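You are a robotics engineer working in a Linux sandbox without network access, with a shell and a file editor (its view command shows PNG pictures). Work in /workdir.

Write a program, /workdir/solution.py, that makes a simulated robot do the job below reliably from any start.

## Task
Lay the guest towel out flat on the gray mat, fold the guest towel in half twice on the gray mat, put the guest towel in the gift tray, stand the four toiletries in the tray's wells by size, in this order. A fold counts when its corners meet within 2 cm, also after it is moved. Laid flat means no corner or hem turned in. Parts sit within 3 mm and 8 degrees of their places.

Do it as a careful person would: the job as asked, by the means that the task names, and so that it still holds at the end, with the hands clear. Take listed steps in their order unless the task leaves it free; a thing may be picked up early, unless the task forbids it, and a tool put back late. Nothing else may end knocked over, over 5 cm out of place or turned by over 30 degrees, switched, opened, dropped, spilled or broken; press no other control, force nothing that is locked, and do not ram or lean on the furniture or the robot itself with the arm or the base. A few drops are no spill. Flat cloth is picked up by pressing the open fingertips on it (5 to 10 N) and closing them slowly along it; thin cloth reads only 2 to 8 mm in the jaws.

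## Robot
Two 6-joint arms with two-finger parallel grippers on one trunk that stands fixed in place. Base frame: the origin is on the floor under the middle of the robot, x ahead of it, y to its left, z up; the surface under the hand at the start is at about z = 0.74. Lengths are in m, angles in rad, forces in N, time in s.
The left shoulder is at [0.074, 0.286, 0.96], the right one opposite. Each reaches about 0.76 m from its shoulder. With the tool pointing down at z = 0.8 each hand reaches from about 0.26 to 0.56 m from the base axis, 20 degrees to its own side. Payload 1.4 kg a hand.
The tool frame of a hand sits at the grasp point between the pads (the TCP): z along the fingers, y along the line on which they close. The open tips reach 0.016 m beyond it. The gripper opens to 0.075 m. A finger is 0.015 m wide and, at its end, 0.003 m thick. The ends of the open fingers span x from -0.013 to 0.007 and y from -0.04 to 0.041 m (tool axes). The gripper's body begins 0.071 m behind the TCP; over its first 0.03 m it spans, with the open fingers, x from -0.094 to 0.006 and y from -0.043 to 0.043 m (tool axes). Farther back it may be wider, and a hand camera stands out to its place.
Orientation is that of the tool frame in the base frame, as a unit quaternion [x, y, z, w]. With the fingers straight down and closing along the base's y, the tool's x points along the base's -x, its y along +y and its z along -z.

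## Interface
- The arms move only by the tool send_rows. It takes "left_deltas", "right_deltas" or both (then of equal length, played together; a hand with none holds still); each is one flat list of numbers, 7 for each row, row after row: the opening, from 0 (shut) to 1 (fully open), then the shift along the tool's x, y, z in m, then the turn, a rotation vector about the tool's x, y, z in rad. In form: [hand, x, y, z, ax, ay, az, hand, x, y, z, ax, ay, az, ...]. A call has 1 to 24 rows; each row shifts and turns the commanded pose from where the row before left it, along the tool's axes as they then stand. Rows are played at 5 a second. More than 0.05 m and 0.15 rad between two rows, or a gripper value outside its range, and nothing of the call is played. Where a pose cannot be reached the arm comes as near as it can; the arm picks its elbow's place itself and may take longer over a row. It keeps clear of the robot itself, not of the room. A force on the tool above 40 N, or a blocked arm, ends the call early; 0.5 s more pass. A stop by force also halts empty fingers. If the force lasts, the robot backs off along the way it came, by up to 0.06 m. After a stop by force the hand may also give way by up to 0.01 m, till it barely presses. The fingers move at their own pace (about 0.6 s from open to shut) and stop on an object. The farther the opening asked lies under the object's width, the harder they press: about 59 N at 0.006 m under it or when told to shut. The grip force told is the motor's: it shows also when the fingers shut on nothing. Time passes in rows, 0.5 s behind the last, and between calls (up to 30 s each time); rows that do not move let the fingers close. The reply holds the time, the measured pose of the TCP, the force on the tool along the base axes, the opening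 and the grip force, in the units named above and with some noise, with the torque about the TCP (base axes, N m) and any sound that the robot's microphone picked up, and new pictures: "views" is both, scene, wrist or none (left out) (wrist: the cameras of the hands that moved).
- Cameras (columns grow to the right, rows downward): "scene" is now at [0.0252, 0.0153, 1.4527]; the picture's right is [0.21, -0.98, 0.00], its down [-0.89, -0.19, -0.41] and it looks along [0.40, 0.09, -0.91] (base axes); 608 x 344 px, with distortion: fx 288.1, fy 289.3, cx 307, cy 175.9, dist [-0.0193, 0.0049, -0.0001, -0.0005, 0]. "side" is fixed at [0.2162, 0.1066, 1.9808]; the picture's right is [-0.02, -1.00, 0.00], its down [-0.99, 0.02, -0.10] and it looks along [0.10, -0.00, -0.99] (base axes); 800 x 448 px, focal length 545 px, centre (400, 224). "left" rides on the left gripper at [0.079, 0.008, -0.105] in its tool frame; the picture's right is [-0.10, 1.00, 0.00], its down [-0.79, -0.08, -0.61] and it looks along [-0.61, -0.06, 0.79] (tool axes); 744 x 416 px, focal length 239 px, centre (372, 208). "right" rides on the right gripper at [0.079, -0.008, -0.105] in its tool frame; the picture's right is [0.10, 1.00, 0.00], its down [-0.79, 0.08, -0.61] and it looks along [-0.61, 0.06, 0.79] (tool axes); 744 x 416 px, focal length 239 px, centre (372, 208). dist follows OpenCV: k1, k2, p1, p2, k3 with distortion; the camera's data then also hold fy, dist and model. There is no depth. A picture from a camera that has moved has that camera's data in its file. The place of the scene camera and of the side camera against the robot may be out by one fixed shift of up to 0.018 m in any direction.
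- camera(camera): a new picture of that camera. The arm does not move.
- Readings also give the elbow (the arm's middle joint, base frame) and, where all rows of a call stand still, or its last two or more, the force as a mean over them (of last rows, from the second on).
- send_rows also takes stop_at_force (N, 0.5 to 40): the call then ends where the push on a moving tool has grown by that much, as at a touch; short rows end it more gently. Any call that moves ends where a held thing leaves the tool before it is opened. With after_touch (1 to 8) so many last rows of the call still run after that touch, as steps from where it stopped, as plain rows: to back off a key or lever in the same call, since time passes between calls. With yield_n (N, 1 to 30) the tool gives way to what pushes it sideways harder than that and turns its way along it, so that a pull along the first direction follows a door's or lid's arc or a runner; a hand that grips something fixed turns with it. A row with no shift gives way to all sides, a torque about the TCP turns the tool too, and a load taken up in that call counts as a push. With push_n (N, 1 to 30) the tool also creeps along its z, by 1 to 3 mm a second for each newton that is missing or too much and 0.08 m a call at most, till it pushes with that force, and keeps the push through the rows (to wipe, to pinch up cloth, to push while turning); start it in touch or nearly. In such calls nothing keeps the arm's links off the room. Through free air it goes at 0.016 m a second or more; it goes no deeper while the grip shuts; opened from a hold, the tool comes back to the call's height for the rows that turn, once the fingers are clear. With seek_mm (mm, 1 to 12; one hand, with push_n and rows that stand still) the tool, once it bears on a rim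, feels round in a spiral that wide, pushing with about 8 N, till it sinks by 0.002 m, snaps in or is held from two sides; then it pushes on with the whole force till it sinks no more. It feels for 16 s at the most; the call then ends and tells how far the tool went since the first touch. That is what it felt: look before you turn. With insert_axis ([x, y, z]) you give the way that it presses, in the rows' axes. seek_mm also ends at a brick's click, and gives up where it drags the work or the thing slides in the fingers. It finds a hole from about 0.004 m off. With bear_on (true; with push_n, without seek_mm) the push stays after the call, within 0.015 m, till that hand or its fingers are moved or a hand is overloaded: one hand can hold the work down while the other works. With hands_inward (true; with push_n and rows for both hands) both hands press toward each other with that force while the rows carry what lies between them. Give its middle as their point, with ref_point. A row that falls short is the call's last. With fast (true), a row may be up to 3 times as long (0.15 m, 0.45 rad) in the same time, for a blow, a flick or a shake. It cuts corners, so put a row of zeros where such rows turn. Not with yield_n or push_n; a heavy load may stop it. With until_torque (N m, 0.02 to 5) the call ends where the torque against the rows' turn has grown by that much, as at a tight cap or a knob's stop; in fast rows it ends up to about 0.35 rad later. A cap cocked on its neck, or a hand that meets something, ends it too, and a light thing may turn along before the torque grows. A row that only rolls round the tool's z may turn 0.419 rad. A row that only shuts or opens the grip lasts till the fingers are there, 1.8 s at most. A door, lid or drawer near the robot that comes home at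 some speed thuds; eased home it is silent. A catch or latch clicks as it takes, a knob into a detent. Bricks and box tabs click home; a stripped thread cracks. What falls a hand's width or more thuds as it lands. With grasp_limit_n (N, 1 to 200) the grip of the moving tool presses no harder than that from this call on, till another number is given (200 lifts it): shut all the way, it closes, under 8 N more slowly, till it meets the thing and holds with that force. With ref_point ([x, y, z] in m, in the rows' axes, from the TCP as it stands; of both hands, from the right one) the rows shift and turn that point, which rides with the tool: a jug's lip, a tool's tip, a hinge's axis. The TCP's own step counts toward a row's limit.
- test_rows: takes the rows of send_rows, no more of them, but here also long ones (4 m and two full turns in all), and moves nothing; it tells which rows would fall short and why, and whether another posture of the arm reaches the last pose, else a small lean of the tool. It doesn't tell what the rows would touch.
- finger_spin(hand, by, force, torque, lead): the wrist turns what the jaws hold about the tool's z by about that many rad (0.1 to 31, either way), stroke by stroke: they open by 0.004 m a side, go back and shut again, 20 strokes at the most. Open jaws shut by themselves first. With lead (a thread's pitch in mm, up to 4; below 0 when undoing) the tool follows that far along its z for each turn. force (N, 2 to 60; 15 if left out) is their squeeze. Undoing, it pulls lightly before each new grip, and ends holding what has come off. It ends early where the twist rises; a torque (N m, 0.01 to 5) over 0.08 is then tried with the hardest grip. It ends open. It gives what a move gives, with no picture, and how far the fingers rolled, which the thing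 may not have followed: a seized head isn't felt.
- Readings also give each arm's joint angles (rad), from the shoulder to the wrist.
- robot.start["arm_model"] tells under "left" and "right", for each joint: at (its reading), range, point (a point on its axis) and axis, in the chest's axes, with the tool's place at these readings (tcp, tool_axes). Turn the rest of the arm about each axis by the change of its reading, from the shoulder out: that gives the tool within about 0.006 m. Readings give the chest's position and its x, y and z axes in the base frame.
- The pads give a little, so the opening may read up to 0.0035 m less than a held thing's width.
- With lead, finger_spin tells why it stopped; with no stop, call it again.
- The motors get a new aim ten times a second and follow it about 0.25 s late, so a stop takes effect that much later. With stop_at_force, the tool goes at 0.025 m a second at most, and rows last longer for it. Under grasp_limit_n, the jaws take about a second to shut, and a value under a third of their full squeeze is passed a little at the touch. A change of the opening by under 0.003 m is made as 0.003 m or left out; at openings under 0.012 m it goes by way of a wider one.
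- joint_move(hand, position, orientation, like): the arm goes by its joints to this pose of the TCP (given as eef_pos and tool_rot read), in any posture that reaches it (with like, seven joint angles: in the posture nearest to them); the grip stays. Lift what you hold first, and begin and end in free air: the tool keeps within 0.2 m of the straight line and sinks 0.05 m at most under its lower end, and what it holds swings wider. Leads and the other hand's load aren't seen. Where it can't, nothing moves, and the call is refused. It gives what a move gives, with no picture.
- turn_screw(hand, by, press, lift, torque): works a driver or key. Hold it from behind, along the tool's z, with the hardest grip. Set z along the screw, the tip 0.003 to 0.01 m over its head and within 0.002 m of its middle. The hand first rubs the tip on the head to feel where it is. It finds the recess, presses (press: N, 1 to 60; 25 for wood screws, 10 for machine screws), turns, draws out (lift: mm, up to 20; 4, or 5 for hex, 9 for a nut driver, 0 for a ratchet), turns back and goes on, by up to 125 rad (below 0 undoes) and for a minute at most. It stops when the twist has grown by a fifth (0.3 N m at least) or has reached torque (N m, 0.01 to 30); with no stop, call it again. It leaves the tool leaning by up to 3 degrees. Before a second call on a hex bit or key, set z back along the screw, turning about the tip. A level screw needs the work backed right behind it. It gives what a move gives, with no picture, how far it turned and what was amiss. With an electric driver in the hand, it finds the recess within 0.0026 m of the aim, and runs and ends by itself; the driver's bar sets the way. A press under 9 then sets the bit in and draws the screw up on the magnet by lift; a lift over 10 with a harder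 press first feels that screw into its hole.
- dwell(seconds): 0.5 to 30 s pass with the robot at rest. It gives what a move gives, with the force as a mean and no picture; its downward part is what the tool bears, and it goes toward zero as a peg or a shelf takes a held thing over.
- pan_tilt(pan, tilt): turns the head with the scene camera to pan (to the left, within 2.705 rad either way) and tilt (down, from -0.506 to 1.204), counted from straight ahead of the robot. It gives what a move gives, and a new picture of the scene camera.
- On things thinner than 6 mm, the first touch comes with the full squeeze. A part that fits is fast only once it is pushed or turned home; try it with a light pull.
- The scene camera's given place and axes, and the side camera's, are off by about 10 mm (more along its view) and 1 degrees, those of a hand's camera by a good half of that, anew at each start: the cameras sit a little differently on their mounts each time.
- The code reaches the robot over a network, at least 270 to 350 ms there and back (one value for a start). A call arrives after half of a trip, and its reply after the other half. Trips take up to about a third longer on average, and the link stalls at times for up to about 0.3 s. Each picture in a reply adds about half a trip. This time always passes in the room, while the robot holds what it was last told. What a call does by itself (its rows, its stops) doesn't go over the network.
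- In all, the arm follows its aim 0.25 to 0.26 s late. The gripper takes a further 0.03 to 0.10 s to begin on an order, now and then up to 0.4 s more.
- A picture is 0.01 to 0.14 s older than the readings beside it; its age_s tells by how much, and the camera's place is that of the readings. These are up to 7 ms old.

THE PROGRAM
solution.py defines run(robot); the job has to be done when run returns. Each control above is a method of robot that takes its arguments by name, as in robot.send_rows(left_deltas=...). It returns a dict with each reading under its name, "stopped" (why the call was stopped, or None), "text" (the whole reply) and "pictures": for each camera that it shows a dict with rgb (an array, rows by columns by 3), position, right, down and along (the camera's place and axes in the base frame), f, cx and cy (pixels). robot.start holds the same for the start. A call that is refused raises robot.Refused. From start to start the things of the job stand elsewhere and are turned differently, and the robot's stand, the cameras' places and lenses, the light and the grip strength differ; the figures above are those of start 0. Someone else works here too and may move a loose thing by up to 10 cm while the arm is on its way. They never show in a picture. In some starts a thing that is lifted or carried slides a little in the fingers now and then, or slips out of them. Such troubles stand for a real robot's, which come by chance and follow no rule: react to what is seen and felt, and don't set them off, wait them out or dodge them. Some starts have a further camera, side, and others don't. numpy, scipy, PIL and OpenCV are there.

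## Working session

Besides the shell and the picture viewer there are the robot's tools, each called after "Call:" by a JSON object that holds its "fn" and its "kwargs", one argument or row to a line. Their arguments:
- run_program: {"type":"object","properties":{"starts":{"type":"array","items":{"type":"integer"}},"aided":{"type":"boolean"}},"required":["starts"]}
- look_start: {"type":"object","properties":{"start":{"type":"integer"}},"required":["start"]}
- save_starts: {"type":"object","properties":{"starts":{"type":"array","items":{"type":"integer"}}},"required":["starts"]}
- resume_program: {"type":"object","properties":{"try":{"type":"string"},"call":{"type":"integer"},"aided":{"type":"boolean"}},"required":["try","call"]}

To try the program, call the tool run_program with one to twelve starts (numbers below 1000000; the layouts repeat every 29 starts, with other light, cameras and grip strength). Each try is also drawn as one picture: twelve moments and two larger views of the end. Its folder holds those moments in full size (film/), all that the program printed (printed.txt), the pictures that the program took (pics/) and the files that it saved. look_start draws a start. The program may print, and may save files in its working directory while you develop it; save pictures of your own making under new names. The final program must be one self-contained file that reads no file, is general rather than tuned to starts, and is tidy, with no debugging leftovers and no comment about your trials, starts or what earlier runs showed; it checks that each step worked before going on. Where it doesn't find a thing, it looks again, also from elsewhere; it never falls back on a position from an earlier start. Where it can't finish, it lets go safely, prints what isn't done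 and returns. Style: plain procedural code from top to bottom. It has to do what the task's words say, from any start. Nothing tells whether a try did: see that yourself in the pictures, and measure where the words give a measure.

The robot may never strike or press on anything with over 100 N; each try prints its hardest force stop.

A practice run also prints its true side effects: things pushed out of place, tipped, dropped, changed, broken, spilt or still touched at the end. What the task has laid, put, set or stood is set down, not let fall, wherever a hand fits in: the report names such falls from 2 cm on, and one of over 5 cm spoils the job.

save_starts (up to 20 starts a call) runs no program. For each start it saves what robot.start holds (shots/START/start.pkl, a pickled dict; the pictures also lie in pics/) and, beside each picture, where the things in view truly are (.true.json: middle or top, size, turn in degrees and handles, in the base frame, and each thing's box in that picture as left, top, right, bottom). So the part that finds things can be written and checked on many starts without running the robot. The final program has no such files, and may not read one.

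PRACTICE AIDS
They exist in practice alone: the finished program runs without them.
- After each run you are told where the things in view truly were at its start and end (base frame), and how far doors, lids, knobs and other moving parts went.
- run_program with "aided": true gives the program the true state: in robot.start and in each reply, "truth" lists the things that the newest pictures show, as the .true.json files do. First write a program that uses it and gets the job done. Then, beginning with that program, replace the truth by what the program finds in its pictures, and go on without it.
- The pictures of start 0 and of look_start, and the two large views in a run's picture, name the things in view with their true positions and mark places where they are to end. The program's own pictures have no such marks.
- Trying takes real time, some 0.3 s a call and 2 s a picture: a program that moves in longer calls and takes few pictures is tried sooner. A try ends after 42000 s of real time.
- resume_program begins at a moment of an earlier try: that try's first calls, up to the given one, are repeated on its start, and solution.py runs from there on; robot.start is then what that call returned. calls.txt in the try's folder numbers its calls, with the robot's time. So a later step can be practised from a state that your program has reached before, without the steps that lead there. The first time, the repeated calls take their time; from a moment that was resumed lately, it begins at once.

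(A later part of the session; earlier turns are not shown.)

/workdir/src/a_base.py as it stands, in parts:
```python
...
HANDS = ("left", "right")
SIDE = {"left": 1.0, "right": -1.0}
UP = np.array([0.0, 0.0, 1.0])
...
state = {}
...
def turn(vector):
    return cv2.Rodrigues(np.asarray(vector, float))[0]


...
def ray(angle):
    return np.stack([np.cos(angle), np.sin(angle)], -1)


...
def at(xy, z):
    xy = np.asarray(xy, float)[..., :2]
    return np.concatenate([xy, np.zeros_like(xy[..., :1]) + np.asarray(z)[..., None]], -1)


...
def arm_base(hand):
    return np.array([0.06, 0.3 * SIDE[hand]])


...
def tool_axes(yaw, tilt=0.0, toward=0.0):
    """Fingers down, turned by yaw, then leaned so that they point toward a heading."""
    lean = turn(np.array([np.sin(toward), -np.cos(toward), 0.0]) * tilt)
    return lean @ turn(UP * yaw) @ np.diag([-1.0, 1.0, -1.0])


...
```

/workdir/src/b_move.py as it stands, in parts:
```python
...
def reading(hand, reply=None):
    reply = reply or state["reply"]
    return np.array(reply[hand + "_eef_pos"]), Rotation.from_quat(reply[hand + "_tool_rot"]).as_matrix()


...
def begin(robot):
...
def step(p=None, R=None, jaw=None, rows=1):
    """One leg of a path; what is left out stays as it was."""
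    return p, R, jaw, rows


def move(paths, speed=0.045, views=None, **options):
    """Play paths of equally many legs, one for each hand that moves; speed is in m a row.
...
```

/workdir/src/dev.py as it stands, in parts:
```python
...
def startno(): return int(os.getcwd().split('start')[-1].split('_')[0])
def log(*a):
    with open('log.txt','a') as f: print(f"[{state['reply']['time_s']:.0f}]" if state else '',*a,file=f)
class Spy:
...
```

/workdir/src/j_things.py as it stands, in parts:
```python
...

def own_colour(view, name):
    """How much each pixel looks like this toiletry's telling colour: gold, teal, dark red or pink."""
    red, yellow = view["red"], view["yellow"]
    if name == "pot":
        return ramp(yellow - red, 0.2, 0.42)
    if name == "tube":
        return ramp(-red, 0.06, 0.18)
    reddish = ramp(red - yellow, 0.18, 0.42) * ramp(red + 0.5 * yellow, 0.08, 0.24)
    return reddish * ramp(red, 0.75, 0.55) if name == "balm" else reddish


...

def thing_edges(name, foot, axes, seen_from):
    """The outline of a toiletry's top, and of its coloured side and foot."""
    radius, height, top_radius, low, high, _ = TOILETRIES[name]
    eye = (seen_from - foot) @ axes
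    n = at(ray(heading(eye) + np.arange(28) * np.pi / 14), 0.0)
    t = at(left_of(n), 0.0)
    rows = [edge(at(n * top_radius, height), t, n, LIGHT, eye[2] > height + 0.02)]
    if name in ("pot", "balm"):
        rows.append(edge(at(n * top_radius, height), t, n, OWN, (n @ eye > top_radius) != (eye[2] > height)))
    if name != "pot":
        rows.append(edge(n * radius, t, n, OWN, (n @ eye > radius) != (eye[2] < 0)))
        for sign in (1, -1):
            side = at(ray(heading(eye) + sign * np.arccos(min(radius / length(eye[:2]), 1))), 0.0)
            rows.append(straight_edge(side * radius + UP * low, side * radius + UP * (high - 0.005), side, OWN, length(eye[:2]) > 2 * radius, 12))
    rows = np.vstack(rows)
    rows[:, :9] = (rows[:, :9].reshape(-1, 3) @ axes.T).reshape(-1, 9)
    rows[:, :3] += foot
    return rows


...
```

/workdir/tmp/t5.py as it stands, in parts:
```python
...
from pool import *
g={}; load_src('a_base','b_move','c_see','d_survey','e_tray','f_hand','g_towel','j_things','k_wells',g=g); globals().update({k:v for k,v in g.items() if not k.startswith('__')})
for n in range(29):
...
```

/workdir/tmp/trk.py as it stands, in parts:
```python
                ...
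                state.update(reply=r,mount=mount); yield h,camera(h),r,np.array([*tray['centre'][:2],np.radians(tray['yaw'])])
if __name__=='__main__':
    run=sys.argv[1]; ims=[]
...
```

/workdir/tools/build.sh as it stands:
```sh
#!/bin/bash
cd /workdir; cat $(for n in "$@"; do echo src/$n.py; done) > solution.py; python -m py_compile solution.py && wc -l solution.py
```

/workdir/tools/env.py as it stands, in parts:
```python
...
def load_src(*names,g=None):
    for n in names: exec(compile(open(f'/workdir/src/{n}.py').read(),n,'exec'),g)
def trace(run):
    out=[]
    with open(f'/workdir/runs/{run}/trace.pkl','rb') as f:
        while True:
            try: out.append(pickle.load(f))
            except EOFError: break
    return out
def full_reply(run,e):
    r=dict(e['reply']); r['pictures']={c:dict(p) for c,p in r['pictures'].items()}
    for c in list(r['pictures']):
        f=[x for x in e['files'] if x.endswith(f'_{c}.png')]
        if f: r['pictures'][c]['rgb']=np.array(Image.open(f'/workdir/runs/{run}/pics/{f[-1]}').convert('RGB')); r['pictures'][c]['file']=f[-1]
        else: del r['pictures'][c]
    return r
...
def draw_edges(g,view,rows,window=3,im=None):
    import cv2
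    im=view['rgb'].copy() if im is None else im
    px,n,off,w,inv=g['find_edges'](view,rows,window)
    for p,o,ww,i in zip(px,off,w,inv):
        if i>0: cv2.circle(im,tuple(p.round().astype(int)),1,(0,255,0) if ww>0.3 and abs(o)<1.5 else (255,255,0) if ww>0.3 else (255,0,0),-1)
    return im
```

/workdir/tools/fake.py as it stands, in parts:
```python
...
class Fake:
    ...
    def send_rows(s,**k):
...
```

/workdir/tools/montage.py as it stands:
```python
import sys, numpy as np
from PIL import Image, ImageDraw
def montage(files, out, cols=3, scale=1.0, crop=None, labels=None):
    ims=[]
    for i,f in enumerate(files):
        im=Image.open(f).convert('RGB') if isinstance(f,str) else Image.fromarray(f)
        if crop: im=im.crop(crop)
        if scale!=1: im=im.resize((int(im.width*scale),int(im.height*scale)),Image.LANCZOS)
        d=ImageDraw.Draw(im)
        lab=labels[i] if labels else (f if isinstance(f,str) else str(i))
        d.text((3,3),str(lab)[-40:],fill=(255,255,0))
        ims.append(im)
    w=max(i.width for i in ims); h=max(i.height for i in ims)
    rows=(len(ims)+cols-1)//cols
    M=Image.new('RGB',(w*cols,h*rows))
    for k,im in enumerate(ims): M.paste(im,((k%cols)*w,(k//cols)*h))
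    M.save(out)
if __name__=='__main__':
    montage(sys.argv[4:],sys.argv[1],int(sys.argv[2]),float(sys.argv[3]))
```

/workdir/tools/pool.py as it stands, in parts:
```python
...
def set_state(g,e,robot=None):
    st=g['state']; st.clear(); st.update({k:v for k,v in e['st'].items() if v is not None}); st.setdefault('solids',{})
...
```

View /workdir/runs/020_start33/film.png

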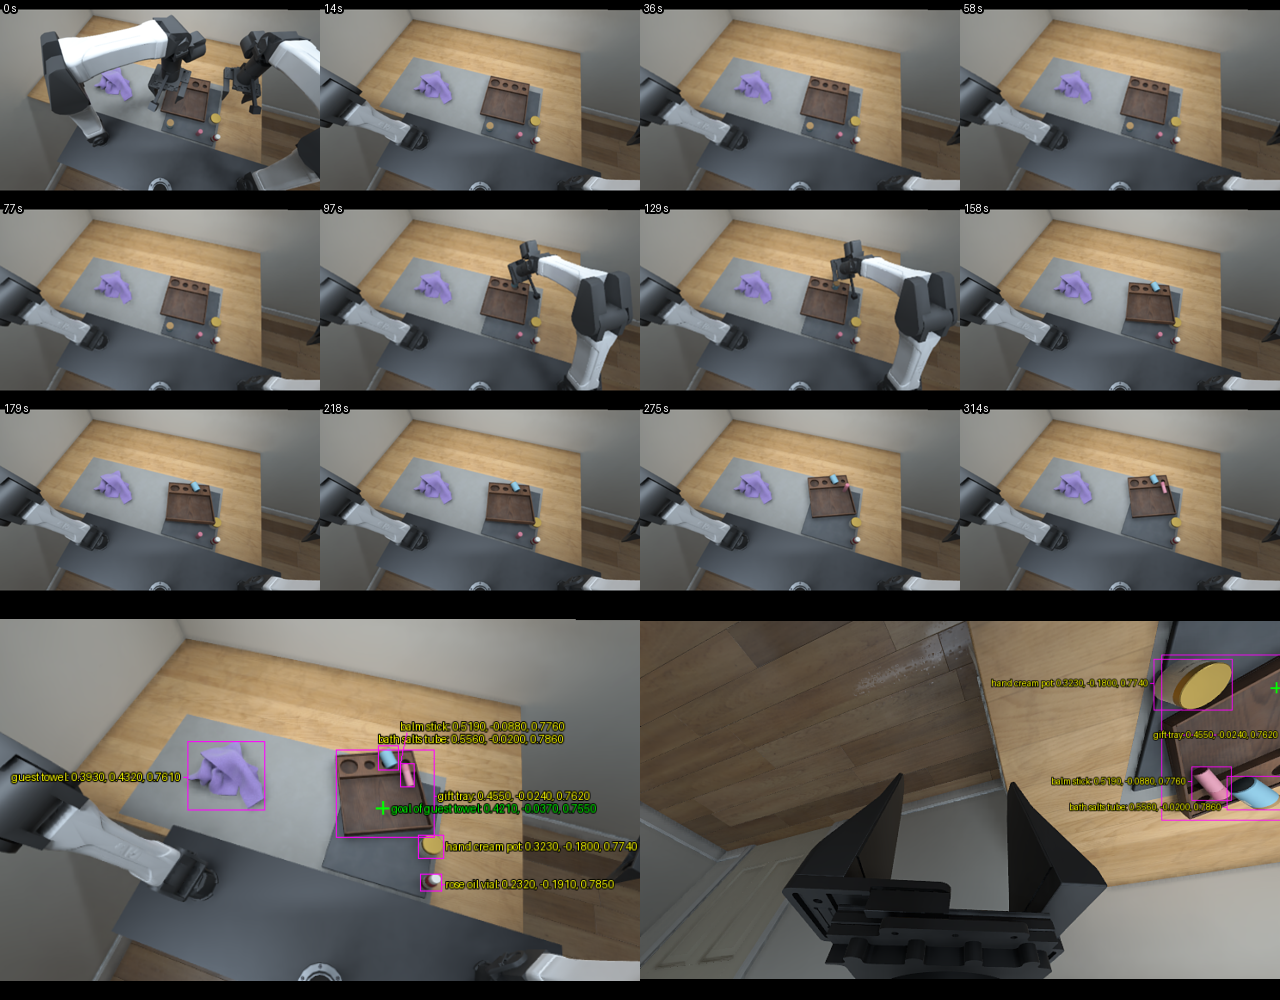

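```bash
cd /workdir && grep -vE '^  #' runs/020_start50/log.txt | cut -c1-170 | head -40; grep -E '^  #' runs/020_start33/log.txt | sed -n '7,20p;62,70p' | cut -c1-260
```

```text
[13] survey True [0.5171 0.033  4.4713] {'name': 'gift tray', 'centre': [0.517, 0.037, 0.762], 'size': [0.254, 0.24, 0.024], 'yaw': -103.0, 'tilt': 0, 'foot_top_z': [0.75
[13] plan pot 0.6 right 0.5 [ 0.5759 -0.0702  0.7565]
[13] pick pot right 0.5 0.0 0.02
[19] close pot 0.99 0.59 off [ 2.8 -4.6 -5.6] tilt 15/18
[27] gripped 0.049 21.0 [ 0.0042 -0.0003  0.0008]
[27] held pot [0.0162 0.001  0.033 ] [-0.4922  0.0093 -0.8704] [np.float64(0.01), np.float64(0.35)] off [ 3.  -1.7 -0.6] tilt 14/16
[27] bring 0.82
[30] held pot [0.0158 0.0012 0.0328] [-0.4907  0.0133 -0.8712] [np.float64(0.32), np.float64(0.32)] off [ 2.1 -1.7 -6.7] tilt 1/2
[30] tray [-0.0013 -0.0002 -0.0015 -0.0024  0.0062 -0.0056] [[142. 140.]]
[30] well [-0.0021 -0.001   0.009 ] [-0.0017  0.0027  0.0113]
[37] held pot [0.0159 0.0014 0.033 ] [-0.4867  0.0129 -0.8734] [np.float64(0.31), np.float64(0.31)] off [ 2.1 -1.1 -6. ] tilt 1/2
[37] tray [-0.0018 -0.0006 -0.0009 -0.0026  0.0037 -0.0074] [[142.     138.6526]]
[37] well [-0.0027 -0.001   0.0088] [0.0046 0.0021 0.0111]
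[44] aligned [-0.0037 -0.0013 -0.0038] TRUE [-9.3 -5.6] z 0.77 tilt 2
[46] sunk 0.0034935003145930565 [5.0, 3.2, 7.9] TRUE [-8.3 -4.6] z 0.766 tilt 7 
[64] sunk 0.0038853038561446063 [-6.7, -0.4, 4.4] TRUE [-7.3 -3.6] z 0.766 tilt 8 time_s: 63.5
left_eef_pos: [0.091, 0.5538, 0.9798]
left_tool_rot: [-0.648, 0.761, 0.001, 0.003]
left_ft_force: [-0.4, -0.9, -0.3]
left_mean force: [0.0, -0.87, -0.05]
left_torque: [0.04, -0.07, 0.06]

[70] AGAIN pot ['pot', 'tube', 'balm', 'vial']
[70] plan pot 0.59 right 0.5 [ 0.5759 -0.0702  0.7565]
[70] pick pot right 0.5 0.5235987755982988 0.01
[74] close pot 0.72 0.07 off [-23.  -16.    2.9] tilt 0/28
[80] AGAIN pot ['pot', 'tube', 'balm', 'vial']
[80] plan pot 0.59 right 0.5 [ 0.5759 -0.0702  0.7565]
[80] pick pot right 0.5 0.5235987755982988 0.01
[84] close pot 0.7 0.11 off [-22.9 -12.5   4.4] tilt 0/28
[91] AGAIN pot ['pot', 'tube', 'balm', 'vial']
[91] plan tube 0.17 right 0.2 [ 0.4595 -0.0416  0.7565]
[91] pick tube right 0.2 0.7853981633974483 0.01
[96] close tube 0.96 0.67 off [-1.  -1.6 -0.7] tilt 0/0
[105] gripped 0.0361 21.4 [ 0.002   0.0023 -0.0022]
[105] held tube [0.0089 0.0004 0.0417] [-0.1813 -0.0087 -0.9834] [np.float64(0.71), np.float64(0.73)] off [-2.2 -2.4  0.2] tilt 1/0
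[105] bring 0.82
[108] held tube [0.0085 0.0011 0.0421] [-0.1778 -0.0151 -0.984 ] [np.float64(0.77), np.float64(0.77)] off [-3.3 -1.7 -2.8] tilt 2/1
[108] tray [-0.0029  0.0008  0.0021 -0.0013  0.0027 -0.0076] [[145.     141.3956]]
[108] well [-0.0039  0.0003  0.0103] [-0.0092 -0.0117  0.0024]
  #7 t=None real=43 camera {'camera': 'scene'}   ['009_scene.png']
  #8 t=None real=51 camera {'camera': 'scene'}   ['010_scene.png']
  #9 t=21.1 real=64 send_rows {'left_deltas': 15, 'fast': True, 'views': 'wrist'} l [0.3255, -0.1639, 0.8621] F[-6.1, 10.1, -0.2] w0.075 g0.1   ['011_left.png']
  #10 t=23.3 real=69 send_rows {'left_deltas': 1} l [0.3307, -0.1777, 0.8251] F[-5.5, 10.2, -0.4] w0.0711 g0.0   []
  #11 t=24.3 real=72 send_rows {'left_deltas': 1} l [0.3318, -0.1796, 0.8245] F[-0.7, 0.2, 2.8] w0.0711 g0.0   []
  #12 t=25.9 real=76 send_rows {'left_deltas': 4} l [0.3311, -0.1778, 0.7792] F[0.9, 0.8, 3.5] w0.0711 g0.1   []
  #13 t=28.4 real=85 send_rows {'grasp_limit_n': 25.0, 'left_deltas': 4, 'views': 'wrist'} l [0.3319, -0.1801, 0.7781] F[0.7, -1.2, 3.3] w0.0486 g24.5   ['016_left.png']
  #14 t=31.6 real=98 send_rows {'grasp_limit_n': 200, 'left_deltas': 8, 'views': 'wrist'} l [0.3347, -0.1819, 0.8355] F[4.8, -9.4, -1.1] w0.075 g0.0   ['018_left.png']
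  #15 t=35.7 real=108 send_rows {'left_deltas': 15, 'fast': True} l [0.0985, 0.5513, 0.9782] F[0.1, -4.1, -2.0] w0.075 g0.1   []
  #16 t=None real=110 camera {'camera': 'scene'}   ['021_scene.png']
  #17 t=40.6 real=123 send_rows {'left_deltas': 15, 'fast': True, 'views': 'wrist'} l [0.3278, -0.1627, 0.861] F[1.3, -1.6, 1.5] w0.075 g0.0   ['022_left.png']
  #18 t=42.7 real=129 send_rows {'left_deltas': 1} l [0.3303, -0.1778, 0.8245] F[-5.5, 10.6, 0.2] w0.0711 g0.2   []
  #19 t=43.8 real=132 send_rows {'left_deltas': 1} l [0.3322, -0.1834, 0.8245] F[-6.1, 11.3, 0.3] w0.0711 g0.0   []
  #20 t=44.8 real=135 send_rows {'left_deltas': 1} l [0.3281, -0.1798, 0.8191] F[5.7, -9.6, -0.4] w0.0711 g0.0   []
  #62 t=131.2 real=408 send_rows {'right_deltas': 4} r [0.5014, -0.049, 0.8171] F[0.2, -0.2, 2.7] w0.0566 g0.1   []
  #63 t=132.2 real=411 send_rows {'right_deltas': 1} r [0.5048, -0.048, 0.8125] F[-7.7, -3.2, 2.5] w0.0566 g0.1   []
  #64 t=133.2 real=413 send_rows {'right_deltas': 1} r [0.5028, -0.0483, 0.8109] F[3.1, 1.1, -0.7] w0.0566 g0.0   []
  #65 t=135.7 real=421 send_rows {'grasp_limit_n': 25.0, 'right_deltas': 4, 'views': 'wrist'} r [0.503, -0.047, 0.812] F[-7.0, -3.4, 1.1] w0.0357 g24.8   ['083_right.png']
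  #66 t=145.6 real=462 send_rows {'right_deltas': 24} r [0.5064, -0.0333, 0.8122] F[-7.6, -2.9, 2.1] w0.0391 g24.2   []
  #67 t=151.0 real=482 send_rows {'right_deltas': 23, 'views': 'wrist'} r [0.512, -0.0432, 0.8297] F[-13.0, -7.7, -0.6] w0.039 g23.7   ['087_right.png']
  #68 t=154.6 real=494 send_rows {'grasp_limit_n': 200, 'right_deltas': 8, 'views': 'wrist'} r [0.5084, -0.0426, 0.8872] F[-5.3, -3.6, -1.1] w0.0749 g0.0   ['088_right.png']
  #69 t=157.9 real=501 send_rows {'right_deltas': 11, 'fast': True} r [0.2629, -0.4684, 0.9747] F[-4.7, 3.6, -2.5] w0.0749 g0.0   []
  #70 t=None real=503 camera {'camera': 'scene'}   ['091_scene.png']
```

```bash
cd /workdir && cat tools/pool.py tools/env.py; ls runs/020_start33/pics | head -30 | tr '\n' ' '
```

```text
# calibrated survey views of earlier runs
import sys; sys.path.insert(0,'/workdir/tools')
from env import *
NAMES={'pot':'hand cream pot','tube':'bath salts tube','vial':'rose oil vial','balm':'balm stick'}
def runs_of(*ns): return [os.path.basename(d) for n in ns for d in sorted(glob.glob(f'/workdir/runs/{n}_start*'),key=lambda s:int(s.split('start')[-1]))]
def set_state(g,e,robot=None):
    st=g['state']; st.clear(); st.update({k:v for k,v in e['st'].items() if v is not None}); st.setdefault('solids',{})
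def survey_views(g,run):
    tr=trace(run); k=next(i for i,e in enumerate(tr) if e['st'].get('cast'))
    set_state(g,tr[k]); T=viz.truth(int(run.split('start')[-1])); views=[]
    for e in tr[2:k]:
        r=full_reply(run,e)
        for c in r['pictures']: views.append({**g['seen'](c,r),'file':r['pictures'][c]['file']})
    return views,T
import sys,os,glob,pickle,json,numpy as np
sys.path.insert(0,'/workdir/tools')
from PIL import Image
from montage import montage
import viz
def load_src(*names,g=None):
    for n in names: exec(compile(open(f'/workdir/src/{n}.py').read(),n,'exec'),g)
def trace(run):
    out=[]
    with open(f'/workdir/runs/{run}/trace.pkl','rb') as f:
        while True:
            try: out.append(pickle.load(f))
            except EOFError: break
    return out
def full_reply(run,e):
    r=dict(e['reply']); r['pictures']={c:dict(p) for c,p in r['pictures'].items()}
    for c in list(r['pictures']):
        f=[x for x in e['files'] if x.endswith(f'_{c}.png')]
        if f: r['pictures'][c]['rgb']=np.array(Image.open(f'/workdir/runs/{run}/pics/{f[-1]}').convert('RGB')); r['pictures'][c]['file']=f[-1]
        else: del r['pictures'][c]
    return r
def things(reply):
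    t=reply.get('truth') or []
    return {th['name']+('_top' if 'top' in th else ''):th for th in (t if isinstance(t,list) else t['things'])}
np.set_printoptions(precision=4,suppress=True,linewidth=200)
def draw_edges(g,view,rows,window=3,im=None):
    import cv2
    im=view['rgb'].copy() if im is None else im
    px,n,off,w,inv=g['find_edges'](view,rows,window)
    for p,o,ww,i in zip(px,off,w,inv):
        if i>0: cv2.circle(im,tuple(p.round().astype(int)),1,(0,255,0) if ww>0.3 and abs(o)<1.5 else (255,255,0) if ww>0.3 else (255,0,0),-1)
    return im
000_left.json 000_left.png 000_right.json 000_right.png 000_scene.json 000_scene.png 000_side.json 000_side.png 001_scene.json 001_scene.png 002_left.json 002_left.png 002_right.json 002_right.png 003_left.json 003_left.png 003_right.json 003_right.png 004_left.json 004_left.png 004_right.json 004_right.png 006_left.json 006_left.png 006_right.json 006_right.png 009_scene.json 009_scene.png 010_scene.json 010_scene.png 
```

```bash
cd /workdir && cat > tools/ov.py <<'EOF'
# overlay of fitted toiletry outlines: ov.py out cols run:time:name ...   (green/yellow/red = fit; cyan = truth)
import sys; sys.path.insert(0,'/workdir/tools')
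from pool import *
import cv2
g={}; load_src('a_base','b_move','c_see','d_survey','e_tray','f_hand','g_towel','j_things',g=g)
def view_at(run,t):
    tr=trace(run); ks=[k for k,e in enumerate(tr[:-1]) if any(f.endswith(('left.png','right.png')) for f in e['files']) and e['reply'].get('time_s')]
    k=min(ks,key=lambda k:abs(tr[k]['reply']['time_s']-t)); set_state(g,tr[k+1]); r=full_reply(run,tr[k])
    hand=[h for h in ('left','right') if h in r['pictures']][0]
    return g['seen'](hand,r),r,tr[k],tr[k+1]
if __name__=='__main__':
    ims=[]
    for a in sys.argv[3:]:
        run,t,name=a.split(':'); view,r,e,nxt=view_at(run,float(t))
        foot,axes=nxt['st']['things'][name]; view['maps']=view['maps']+[0.7*g['own_colour'](view,name)]
        im=draw_edges(g,view,g['thing_edges'](name,foot,axes,view['p']))
        c=g['project'](view,foot+axes[:,2]*0.03).astype(int); c=np.clip(c,[130,100],[744-130,416-100])
        im=cv2.resize(im[c[1]-100:c[1]+100,c[0]-130:c[0]+130],None,fx=2,fy=2,interpolation=cv2.INTER_CUBIC)
        cv2.putText(im,a[4:],(4,16),0,0.55,(255,255,0),1); ims.append(im)
    cols=int(sys.argv[2]); ims+=[np.zeros_like(ims[0])]*(-len(ims)%cols)
    Image.fromarray(np.vstack([np.hstack(ims[i:i+cols]) for i in range(0,len(ims),cols)])).save(sys.argv[1])
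EOF
python tools/ov.py tmp/o.png 3 020_start33:21:pot 020_start33:28:pot 020_start33:125:tube 020_start50:19:pot 020_start50:37:pot 020_start50:74:pot 020_start42:127:vial 020_start42:135:vial 020_start42:42:pot
```

```text
(no output)
```

View /workdir/tmp/o.png

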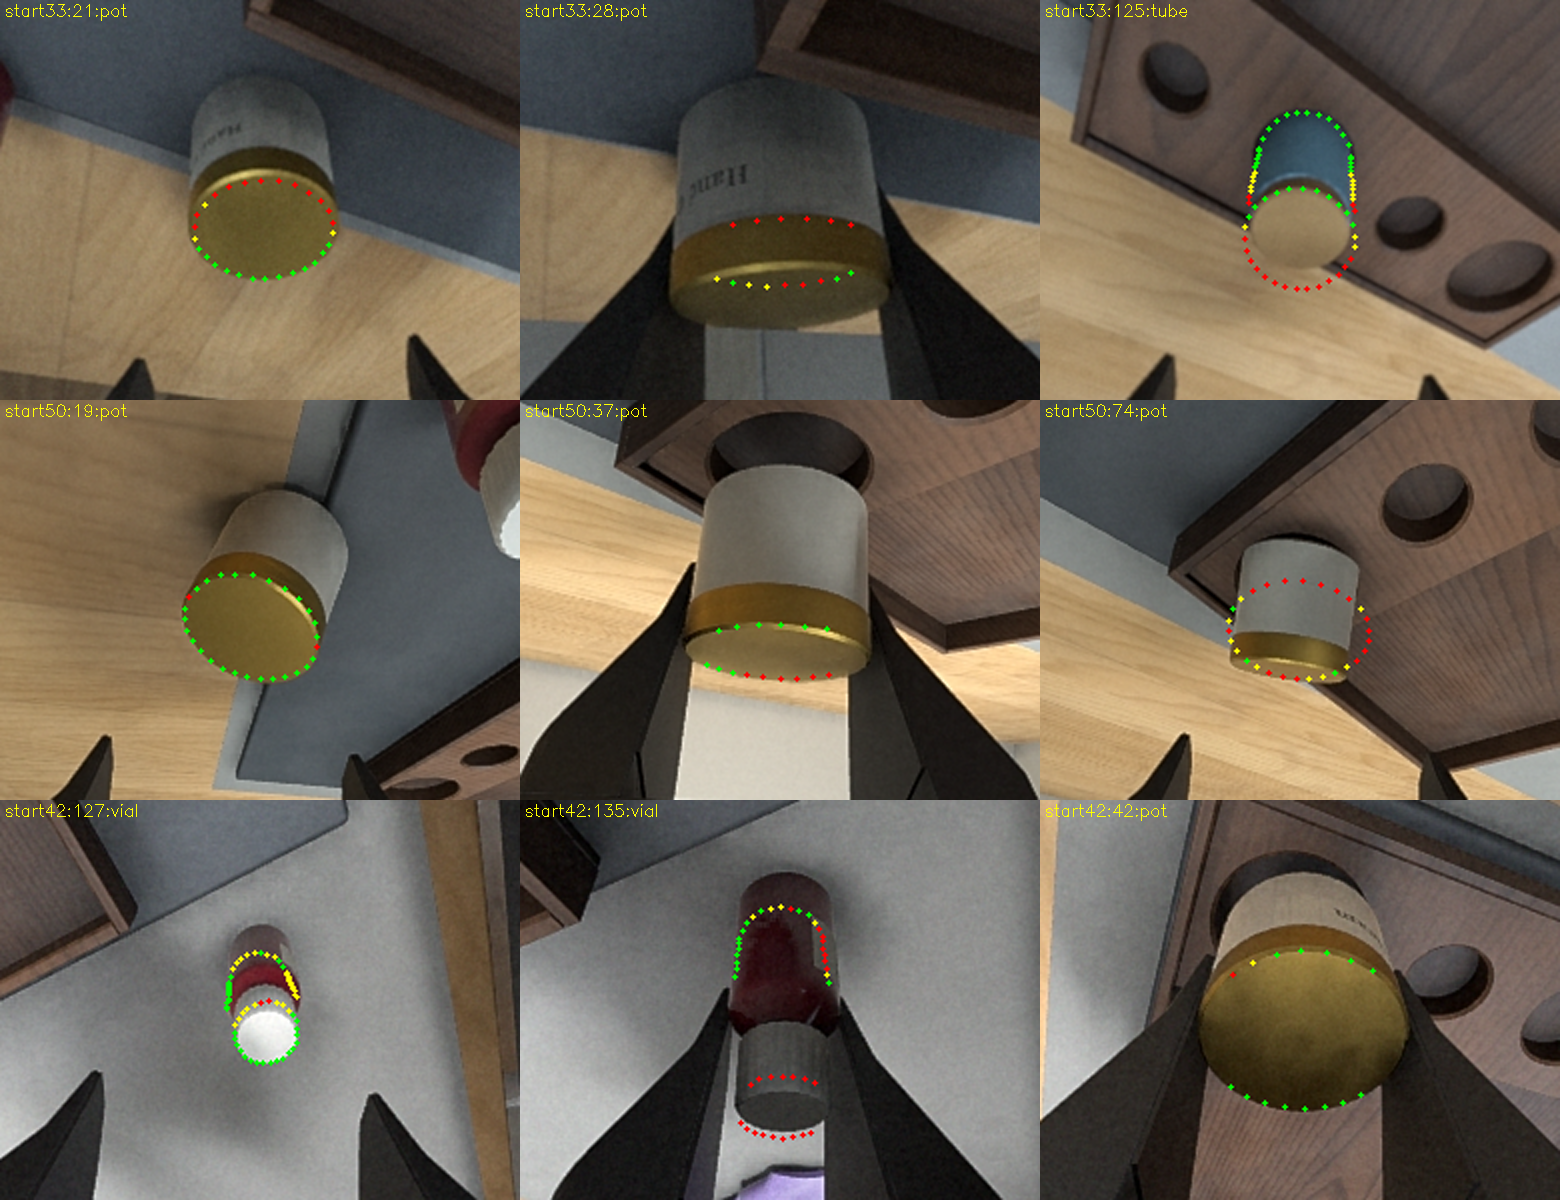

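```bash
cd /workdir && cat > tmp/c1.py <<'EOF'
import sys; sys.path.insert(0,'/workdir/tools')
from ov import *
ims=[]
for a in sys.argv[3:]:
    run,t,name=a.split(':'); view,r,e,nxt=view_at(run,float(t))
    im=view['rgb'][95:300,287:457]; im=(255*(im/255)**0.75).astype(np.uint8)
    im=cv2.resize(im,None,fx=2.3,fy=2.3,interpolation=cv2.INTER_CUBIC); cv2.putText(im,a[4:],(4,16),0,0.55,(255,255,0),1); ims.append(im)
cols=int(sys.argv[2]); ims+=[np.zeros_like(ims[0])]*(-len(ims)%cols)
Image.fromarray(np.vstack([np.hstack(ims[i:i+cols]) for i in range(0,len(ims),cols)])).save(sys.argv[1])
EOF
python tmp/c1.py tmp/o.png 4 020_start33:105:tube 020_start42:78:tube 020_start33:235:balm 020_start42:193:balm 020_start42:102:vial 020_start42:147:vial 020_start42:111:vial 020_start50:108:tube
```

```text
(no output)
```

View /workdir/tmp/o.png

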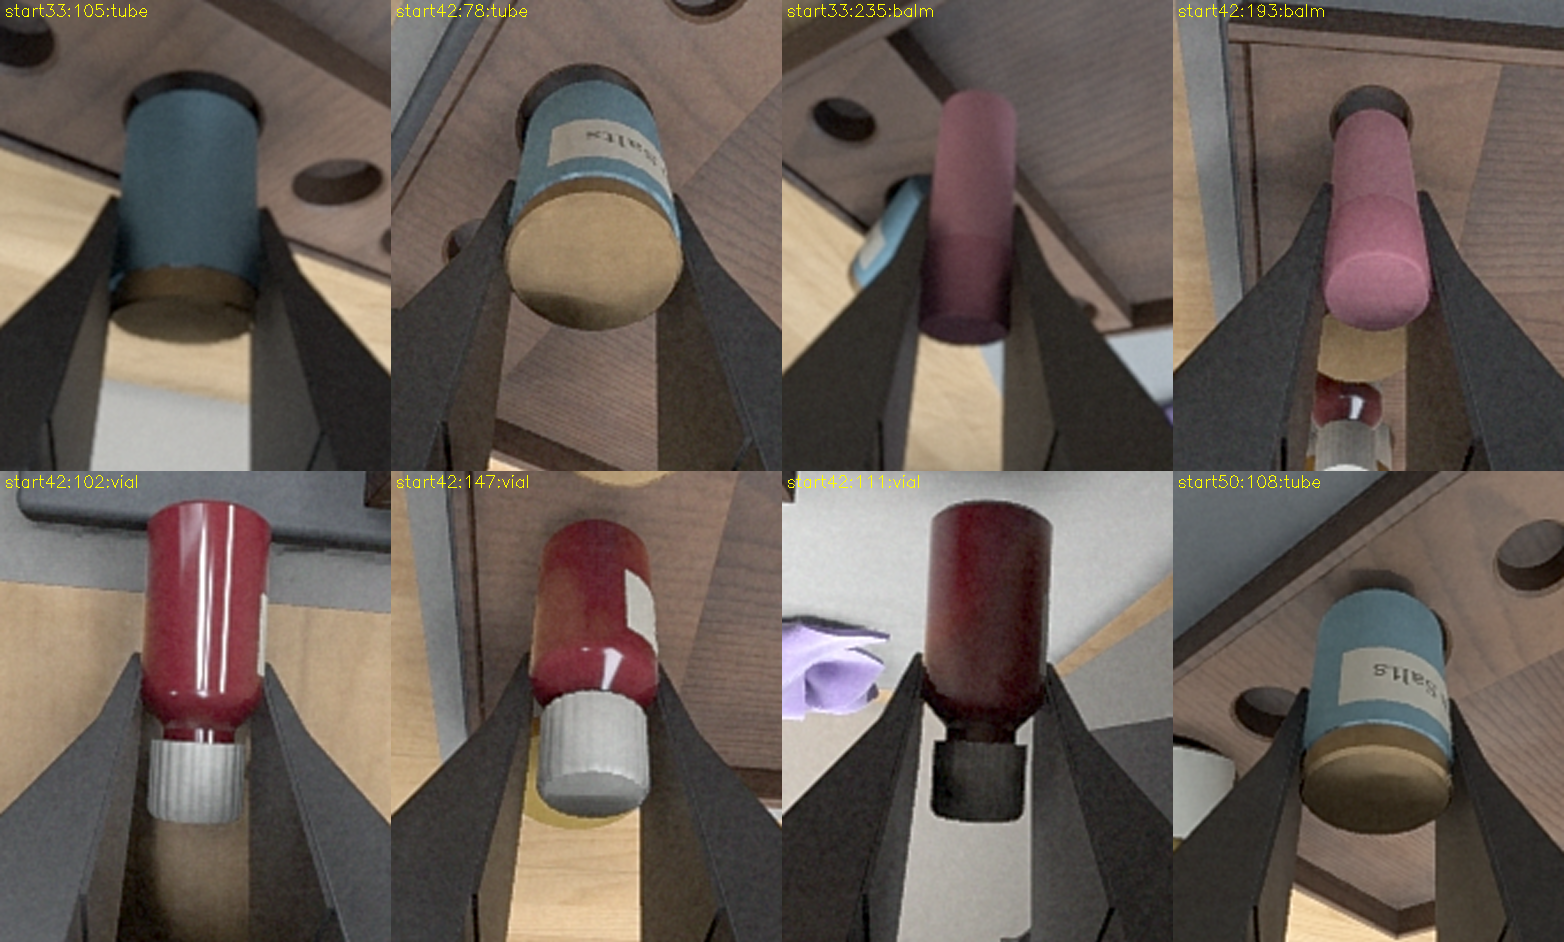

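```bash
cd /workdir && cat > tmp/fr.py <<'EOF'
import sys; sys.path.insert(0,'/workdir/tools')
from pool import *
g={}; load_src('a_base','b_move',g=g)
def table(run,hand):
    tr=trace(run); rows=[]; prev=None
    for e,nxt in zip(tr,tr[1:]):
        if e['call']!='send_rows' or hand+'_deltas' not in e['kw']: continue
        r=e['reply']; g['state'].update(error=nxt['st']['error'])
        q=g['joint_angles'](hand,*g['reading'](hand,r))[0]; c=g['joint_angles'](hand,*g['reading_for'](hand,*nxt['aim'][hand]))[0]
        if prev is not None and 'push_n' not in e['kw']: rows.append((e['n'],len(e['kw'][hand+'_deltas'])//7,c-prev[1],q-prev[0],c-q,r[hand+'_grip_width'],np.array(r[hand+'_ft_force'])))
        prev=q,c
    return rows
if __name__=='__main__':
    np.set_printoptions(precision=1,suppress=True,linewidth=220,formatter={'float':lambda x:f'{x:6.1f}'})
    for n,k,dc,dq,err,w,F in table(sys.argv[1],sys.argv[2])[int(sys.argv[3]):int(sys.argv[4])]:
        print(n,f'{k:2d}','dc',np.clip(dc*1000,-999,999),'dq',np.clip(dq*1000,-999,999),'err',err*1000,round(w,3))
EOF
python tmp/fr.py 020_start50 right 4 45
```

```text
9  7 dc [ 882.6   70.6  490.1 -999.0   32.1  489.3] dq [ 876.8   54.5  495.7 -966.8   21.7  497.0] err [  -5.3   12.5  -11.0  -10.2    7.8    4.9] 0.075
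10  3 dc [-115.8   60.0  132.3 -264.0 -335.1  -89.6] dq [-119.8   65.0  127.2 -262.8 -311.6  -72.0] err [  -1.3    7.5   -5.9  -11.3  -15.6  -12.7] 0.072
11  1 dc [   0.5    8.2   -9.0   -6.3  -10.3   -7.6] dq [   3.7    8.6   -6.1  -13.6  -11.0   -8.3] err [  -4.6    7.0   -8.8   -4.0  -14.9  -11.9] 0.072
12  4 dc [   0.0  147.4   42.9 -189.3    0.0    0.0] dq [  -8.0  151.8   34.0 -177.1   -7.0   -9.5] err [   3.5    2.6    0.1  -16.2   -7.9   -2.4] 0.072
13  4 dc [   0.0    0.0    0.0    0.0    0.0    0.0] dq [  -3.2    3.4   -6.4   -5.9   -9.3   -1.3] err [   6.7   -0.8    6.5  -10.2    1.3   -1.0] 0.049
14 12 dc [ 304.9  585.8 -999.0  843.7  185.8 -196.7] dq [ 311.8  578.9 -999.0  826.4  180.7 -188.4] err [  -0.3    6.2   -9.4    7.1    6.5   -9.3] 0.049
15  2 dc [  -7.7    7.4   34.3  -48.9  -10.1   -8.6] dq [  -7.4    9.2   29.5  -26.8   -1.3   -9.4] err [  -0.6    4.3   -4.6  -15.0   -2.4   -8.5] 0.049
16  1 dc [   0.5    4.9   -9.8   -8.6   -5.8    1.3] dq [  -0.5    4.7   -9.4   -5.7   -3.2   -1.5] err [   0.3    4.6   -5.0  -17.9   -5.0   -5.8] 0.049
17  1 dc [   0.7   -3.4    7.6  -10.3   -3.6    2.2] dq [   0.7   -6.0   12.5  -17.8   -2.4    1.1] err [   0.3    7.2   -9.9  -10.5   -6.2   -4.7] 0.049
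18  1 dc [  -0.2   -1.2    3.4   -0.4   -2.2    1.0] dq [  -0.7    2.4    2.0   -1.9   -0.4   -0.3] err [   0.8    3.6   -8.5   -8.9   -8.0   -3.5] 0.049
19  1 dc [   0.5   -2.8   -0.4    3.3   -1.8    1.3] dq [   2.2   -1.8    3.1   -3.6    3.0    1.1] err [  -0.9    2.6  -12.0   -2.0  -12.8   -3.2] 0.049
20  1 dc [   0.0    0.0    0.0    0.0    0.0    0.0] dq [  -2.0    2.9  -18.8    2.9   -6.9    0.3] err [   1.1   -0.2    6.8   -5.0   -5.8   -3.5] 0.049
21  2 dc [  -0.3   10.5   18.8   -8.6   -1.9   -7.3] dq [   0.1    5.9   24.3   -2.8   -0.9   -6.7] err [   0.7    4.3    1.3  -10.8   -6.7   -4.0] 0.049
22  1 dc [  -0.3    6.5  -10.0   -1.3   -0.7   -0.4] dq [   0.2   13.8  -20.7    0.0   -3.1    0.9] err [   0.2   -3.0   12.1  -12.0   -4.3   -5.4] 0.049
23  1 dc [  -0.8   -9.4   15.5   -5.9    1.3   -1.4] dq [  -0.3   -5.7   21.7   -5.6    0.5   -0.8] err [  -0.3   -6.8    5.9  -12.4   -3.5   -6.0] 0.049
24  1 dc [  -0.4   -0.4  -13.7    6.8    1.1   -0.7] dq [  -0.8    1.8  -23.4    3.3   -0.4   -2.2] err [   0.1   -9.0   15.5   -8.9   -2.0   -4.5] 0.049
25  1 dc [   0.4   -8.1   22.8   -9.1    1.5    1.1] dq [   0.3   -8.5   35.4   -8.4   -0.2   -0.1] err [   0.2   -8.6    2.9   -9.7   -0.3   -3.3] 0.049
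26  1 dc [   0.0    0.0    0.0    0.0    0.0    0.0] dq [   0.2   -2.7    5.7   -5.0    0.4    0.2] err [   0.0   -5.9   -2.8   -4.7   -0.6   -3.6] 0.049
29  8 dc [   0.0  -64.9 -118.9  183.7   -0.0   -0.0] dq [  -2.2  -67.4  -89.6  214.4    7.4  -13.6] err [   9.1   56.6 -154.1   96.0   22.5   38.4] 0.074
30 11 dc [-999.0 -782.0  717.2  582.0   85.4 -142.1] dq [-999.0 -660.8  540.5  635.8  102.6 -184.9] err [  48.3  -64.6   22.6   42.2    5.3   81.2] 0.074
32 11 dc [ 999.0  726.8 -722.7 -511.2  -54.5  170.0] dq [ 999.0  580.0 -527.4 -551.7  -68.1  211.3] err [  13.8   82.3 -172.7   82.6   19.0   40.0] 0.074
33  8 dc [   0.0   44.0 -321.2  277.5    0.0   -0.0] dq [   2.7    2.9 -232.8  216.7   -2.4   -1.4] err [  11.1  123.4 -261.1  143.4   21.4   41.4] 0.075
34 11 dc [-999.0 -770.8  999.0  233.7   54.5 -170.0] dq [-999.0 -572.2  754.6  329.8   70.8 -183.3] err [  21.3  -75.2   28.2   47.3    5.1   54.6] 0.075
36 11 dc [ 999.0  726.8 -722.7 -511.2  -54.4  170.0] dq [ 999.0  587.9 -545.6 -543.9  -66.9  185.9] err [   9.8   63.7 -149.0   80.0   17.6   38.7] 0.075
37  8 dc [   0.0   44.0 -321.3  277.6    0.0   -0.0] dq [   1.6  -25.0 -189.1  207.4   -0.5    1.6] err [   8.3  132.7 -281.1  150.2   18.1   37.1] 0.075
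38 11 dc [-999.0 -770.8  999.0  233.7   54.4 -170.0] dq [-999.0 -588.6  743.5  348.8   67.3 -186.2] err [  22.5  -49.5   19.3   35.0    5.3   53.3] 0.075
40 11 dc [ 999.0  466.3 -255.8 -414.9   15.3  345.5] dq [ 999.0  332.8  -57.2 -471.3    7.9  364.5] err [   3.9   84.0 -179.3   91.3   12.7   34.3] 0.075
41  1 dc [  -3.3   48.4   45.2  -93.5   -0.7   -3.3] dq [   0.2   55.2   41.7 -101.4   -0.2   -2.3] err [   0.4   77.2 -175.8   99.2   12.3   33.3] 0.057
42  1 dc [   0.2   66.2 -147.2   81.6    8.5   23.3] dq [   1.6   46.7 -111.7   36.9    7.8    7.2] err [  -0.9   96.7 -211.3  143.9   12.9   49.4] 0.057
43  1 dc [  -1.0   27.7  -59.6   52.1    2.6   18.2] dq [   0.6   25.0  -56.9   62.9    1.7   18.3] err [  -2.4   99.4 -214.0  133.1   13.8   49.3] 0.057
44  4 dc [  -0.0   58.1   81.3 -139.2    0.0    0.0] dq [  -0.3   77.5   45.8  -97.4   -1.6    4.4] err [  -2.1   80.1 -178.5   91.3   15.4   44.9] 0.057
45  1 dc [  -1.7    6.5    0.8  -26.9    2.9    1.8] dq [   1.3    9.2    0.1  -30.0    3.9    0.8] err [  -5.2   77.4 -177.8   94.4   14.4   45.9] 0.057
46  4 dc [   0.0    0.0    0.0    0.0    0.0    0.0] dq [  -1.9    4.8   -2.7   -9.9    1.6   -1.9] err [  -3.2   72.7 -175.1  104.4   12.8   47.7] 0.036
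47 11 dc [-305.6   53.1 -218.2  161.5  -23.2  -88.6] dq [-313.3   57.8 -241.5  173.2  -11.4  -74.9] err [   4.4   68.0 -151.8   92.6    1.0   34.1] 0.036
48  2 dc [  12.3  121.2 -220.1  129.7   16.2   39.4] dq [  11.7   99.8 -169.5   88.4    5.0   15.1] err [   5.0   89.4 -202.5  133.9   12.3   58.3] 0.036
49  1 dc [   0.6   -0.9   -5.1   14.6    7.9   17.2] dq [   1.7   -0.2   -5.3   25.1    6.0   19.7] err [   3.9   88.7 -202.3  123.3   14.1   55.8] 0.036
50  1 dc [  -0.9    7.5  -15.8    3.0    4.0    3.0] dq [   0.0    0.9   -4.7   -0.1    1.7    6.3] err [   3.0   95.3 -213.3  126.4   16.4   52.4] 0.036
51  1 dc [  -0.9    3.9   -6.0   -0.6    2.8   -1.5] dq [  -0.5    3.3   -3.1    0.4    1.8   -0.7] err [   2.6   95.8 -216.2  125.5   17.4   51.6] 0.036
52  1 dc [  -0.2    0.5   -2.6   -1.0    1.6   -0.7] dq [  -1.4    1.1   -0.9    0.5    1.9    0.9] err [   3.8   95.1 -217.9  124.0   17.1   50.0] 0.036
53  1 dc [   0.0    0.0    0.0    0.0    0.0    0.0] dq [  -0.3   -0.6    0.8   -0.1   -0.1   -0.3] err [   4.2   95.7 -218.7  124.1   17.2   50.3] 0.036
54  2 dc [  -3.7  -11.2   46.0  -46.2    5.8   44.4] dq [  -3.2   -2.6   34.1  -33.5    4.9   35.4] err [   3.7   87.1 -206.8  111.5   18.1   59.4] 0.036
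```

```bash
cd /workdir && python tmp/fr.py 020_start42 right 16 36 | cut -c1-200; python - <<'EOF'
import sys; sys.path.insert(0,'/workdir/tools')
from pool import *
tr=trace('020_start50')
for e in tr[26:31]:
    r=e['reply']; print(e['n'],{k:v for k,v in e['kw'].items() if 'deltas' not in k}, r.get('right_eef_pos'), r.get('right_tool_rot'), e['aim']['right'][0]); print('   ',[l for l in r['text'].split('\n') if not l.startswith(('left','right','time','chest','head'))])
EOF
```

```text
21  1 dc [   1.0    2.2  -20.4    9.4    2.8    1.6] dq [   3.2    0.2  -23.3    0.8   -0.2    0.4] err [  -0.6   -3.6    0.0    6.8    2.0   -4.1] 0.049
22  1 dc [  -2.2   -4.9   15.3   -3.5    2.9    0.4] dq [  -2.0   -7.2   21.7    3.4    0.2   -0.5] err [  -0.7   -1.3   -6.3   -0.1    4.7   -3.2] 0.049
23  1 dc [   0.0    0.0    0.0    0.0    0.0    0.0] dq [  -0.3   -0.9    1.4   -2.3   -0.9   -0.3] err [  -0.4   -0.3   -7.7    2.2    5.6   -2.9] 0.049
24  2 dc [  -1.6   19.1   -8.1  -15.5    5.1   -4.1] dq [   1.6   17.2  -15.8   -6.8    1.7    0.1] err [  -3.6    1.6    0.1   -6.5    9.0   -7.1] 0.049
25  1 dc [  -3.6    1.8    7.9   -9.0    2.4   -4.3] dq [  -4.6    0.9    2.3   -7.7   -0.0   -3.0] err [  -2.6    2.5    5.6   -7.8   11.5   -8.4] 0.049
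26  1 dc [   1.0   -0.4    7.8   -3.6    2.4   -0.8] dq [   0.6   -1.2   20.6  -10.4    0.1   -1.0] err [  -2.2    3.3   -7.2   -1.0   13.8   -8.1] 0.049
27  1 dc [   0.4    3.4  -17.4   11.5    2.3   -0.2] dq [   2.1    0.8  -15.6    0.4    6.1   -0.7] err [  -3.9    5.8   -9.0   10.2   10.1   -7.7] 0.049
28  1 dc [  -1.0   -1.7    6.4    3.1   -1.9    0.3] dq [  -1.8    0.5    6.0    2.4    0.1    1.0] err [  -3.0    3.6   -8.6   10.9    8.1   -8.4] 0.049
29  1 dc [   0.0    0.0    0.0    0.0    0.0    0.0] dq [   0.0   -1.3    2.8   -1.5    0.0   -2.8] err [  -3.1    4.9  -11.4   12.4    8.1   -5.6] 0.049
31  8 dc [  -0.0  -78.3 -106.5  184.3   -0.0   -0.0] dq [  -4.8  -63.6 -105.8  174.8   -1.7   -4.8] err [   7.7   -8.7  -10.0   18.7    9.6    5.2] 0.075
32  7 dc [ 626.2 -158.9  225.8  -66.7   -7.7  999.0] dq [ 633.3 -180.6  245.6  -65.4    2.0  999.0] err [   0.6   13.0  -29.8   17.4   -0.0   15.6] 0.075
33  1 dc [  -8.9   40.8   49.4  -90.0   -0.0   -8.9] dq [ -11.8   48.8   41.2  -89.7   -2.7    0.8] err [   3.5    5.0  -21.6   17.1    2.7    5.9] 0.057
34  1 dc [   3.2    5.1  -21.7   17.0    1.9    4.9] dq [   2.5    3.5  -15.8    2.3    0.2   -1.2] err [   4.2    6.6  -27.5   31.8    4.4   12.0] 0.057
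35  1 dc [   0.9   -1.4   -1.3   10.1    1.7    5.2] dq [   0.6    3.1   -8.6   17.9    2.9    2.5] err [   4.5    2.0  -20.2   23.9    3.2   14.7] 0.057
36  4 dc [  -0.0   71.7   68.5 -139.7    0.0    0.0] dq [   3.8   66.1   79.7 -137.1   -1.9    1.2] err [   0.7    7.6  -31.4   21.4    5.1   13.5] 0.057
37  1 dc [  -3.3    9.4  -16.4   -0.2    1.0    1.4] dq [  -3.3   12.9  -20.0   -2.9    0.3    1.2] err [   0.6    4.1  -27.8   24.1    5.8   13.7] 0.057
38  4 dc [   0.0    0.0    0.0    0.0    0.0    0.0] dq [  -2.0    1.8   -4.5    1.1    1.2    2.4] err [   2.7    2.4  -23.3   22.9    4.6   11.3] 0.036
39 12 dc [-587.9 -192.2  208.2  -15.0   -4.6 -336.8] dq [-590.5 -182.9  187.7   -4.2    6.4 -327.1] err [   5.3   -6.8   -2.9   12.1   -6.4    1.6] 0.036
40  2 dc [  19.5   26.2  -26.9   19.6    8.5   16.0] dq [  14.6   21.7  -20.1    7.2    2.1    2.5] err [  10.2   -2.3   -9.6   24.5    0.0   15.1] 0.036
41  1 dc [   4.4    1.8   -2.9    8.3    4.4   10.4] dq [   7.1    0.1    0.8    7.4    0.0    7.2] err [   7.5   -0.7  -13.3   25.4    4.4   18.3] 0.036
26 {'views': 'wrist'} [0.5735, -0.0743, 0.8011] [-0.246, 0.938, 0.104, 0.221] [ 0.5713 -0.0741  0.8066]
    []
27 {'push_n': 5.0, 'insert_axis': [0.49115097387439044, -0.012072239236838665, 0.8709908047172762], 'views': 'wrist'} [0.5756, -0.0729, 0.7973] [-0.247, 0.936, 0.106, 0.228] [ 0.5713 -0.0741  0.8066]
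    []
28 {'push_n': 5.0, 'insert_axis': [0.49115097387439044, -0.012072239236838665, 0.8709908047172762], 'seek_mm': 4, 'views': 'wrist'} [0.5765, -0.0736, 0.7963] [-0.26, 0.924, 0.118, 0.254] [ 0.5706 -0.0738  0.7984]
    ['the right tool went since the first touch: [0.0003, 0.0001, 0.0]']
29 {'grasp_limit_n': 200, 'views': 'wrist'} [0.5653, -0.0812, 0.8443] [-0.264, 0.931, 0.11, 0.228] [ 0.5715 -0.0745  0.7974]
    []
30 {'fast': True} [0.2747, -0.4935, 0.9612] [0.198, 0.979, 0.038, 0.004] [ 0.5715 -0.0745  0.8574]
    []
```

```bash
cd /workdir && cat > src/x9.py <<'EOF'

def run(robot):
    n=startno(); robot=Spy(robot); begin(robot)
    def go(tag,legs):
        move({h:[leg(h) for leg in legs] for h in HANDS})
        log('S',tag,*[np.round((reading(h)[0]-goal[h][0])@frame[h]*1000,1) for h in HANDS],*[np.round(np.array(state['reply'][h+'_ft_force'])@frame[h]) for h in HANDS])
    for r,az,tilt in ((0.28,0.1,0.0),(0.44,-0.3,0.1),(0.57,-0.25,0.5)):
        goal={h:(at(arm_base(h)+ray(az*SIDE[h])*r,0.85),tool_axes(az*SIDE[h]+0.3,tilt,az*SIDE[h])) for h in HANDS}
        frame={h:turn(UP*az*SIDE[h]) for h in HANDS}
        def to(x=0,y=0,z=0,rows=1): return lambda h: step(goal[h][0]+frame[h]@[x/1000,y/1000,z/1000],goal[h][1],None,rows)
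        move({h:[step(goal[h][0]+UP*0.05,goal[h][1])] for h in HANDS},0.09)
        go('arrive',[to(rows=2)])
        for k in range(4): go('still',[to()])
        for x in (2,4,6,4,2,0,-2):
            go(f'x{x}',[to(x)]); go('still',[to(x)])
        for y in (2,4,6,4,2,0): go(f'y{y}',[to(0,y)])
        for k in range(2):
            go('up',[to(0,0,15)]); go('down slow',[to(rows=5)]); go('still',[to()])
        go('dither',[to(6,6,6),to(-5,-5,-5),to(4,4,4),to(-3,-3,-3),to(2,2,2),to(-1,-1,-1),to()]); go('still',[to()])
        go('long still',[to(rows=15)])
    p,R=goal['right']; p=p+[-0.1,0,0.05]
    state['reply']=robot.joint_move(hand='right',position=p.tolist(),orientation=Rotation.from_matrix(R).as_quat().tolist())
    log('J',reading('right')[0]-p,state['reply']['text'][-300:])
    for d in (0,0.02,-0.02,0.02,-0.02):
        state['reply']=robot.send_rows(right_deltas=[1,0,0,d,0,0,0]); log('J',reading('right')[0]-p)
EOF
tools/build.sh a_base b_move c_see d_survey e_tray f_hand dev x9
```

```text
937 solution.py
```

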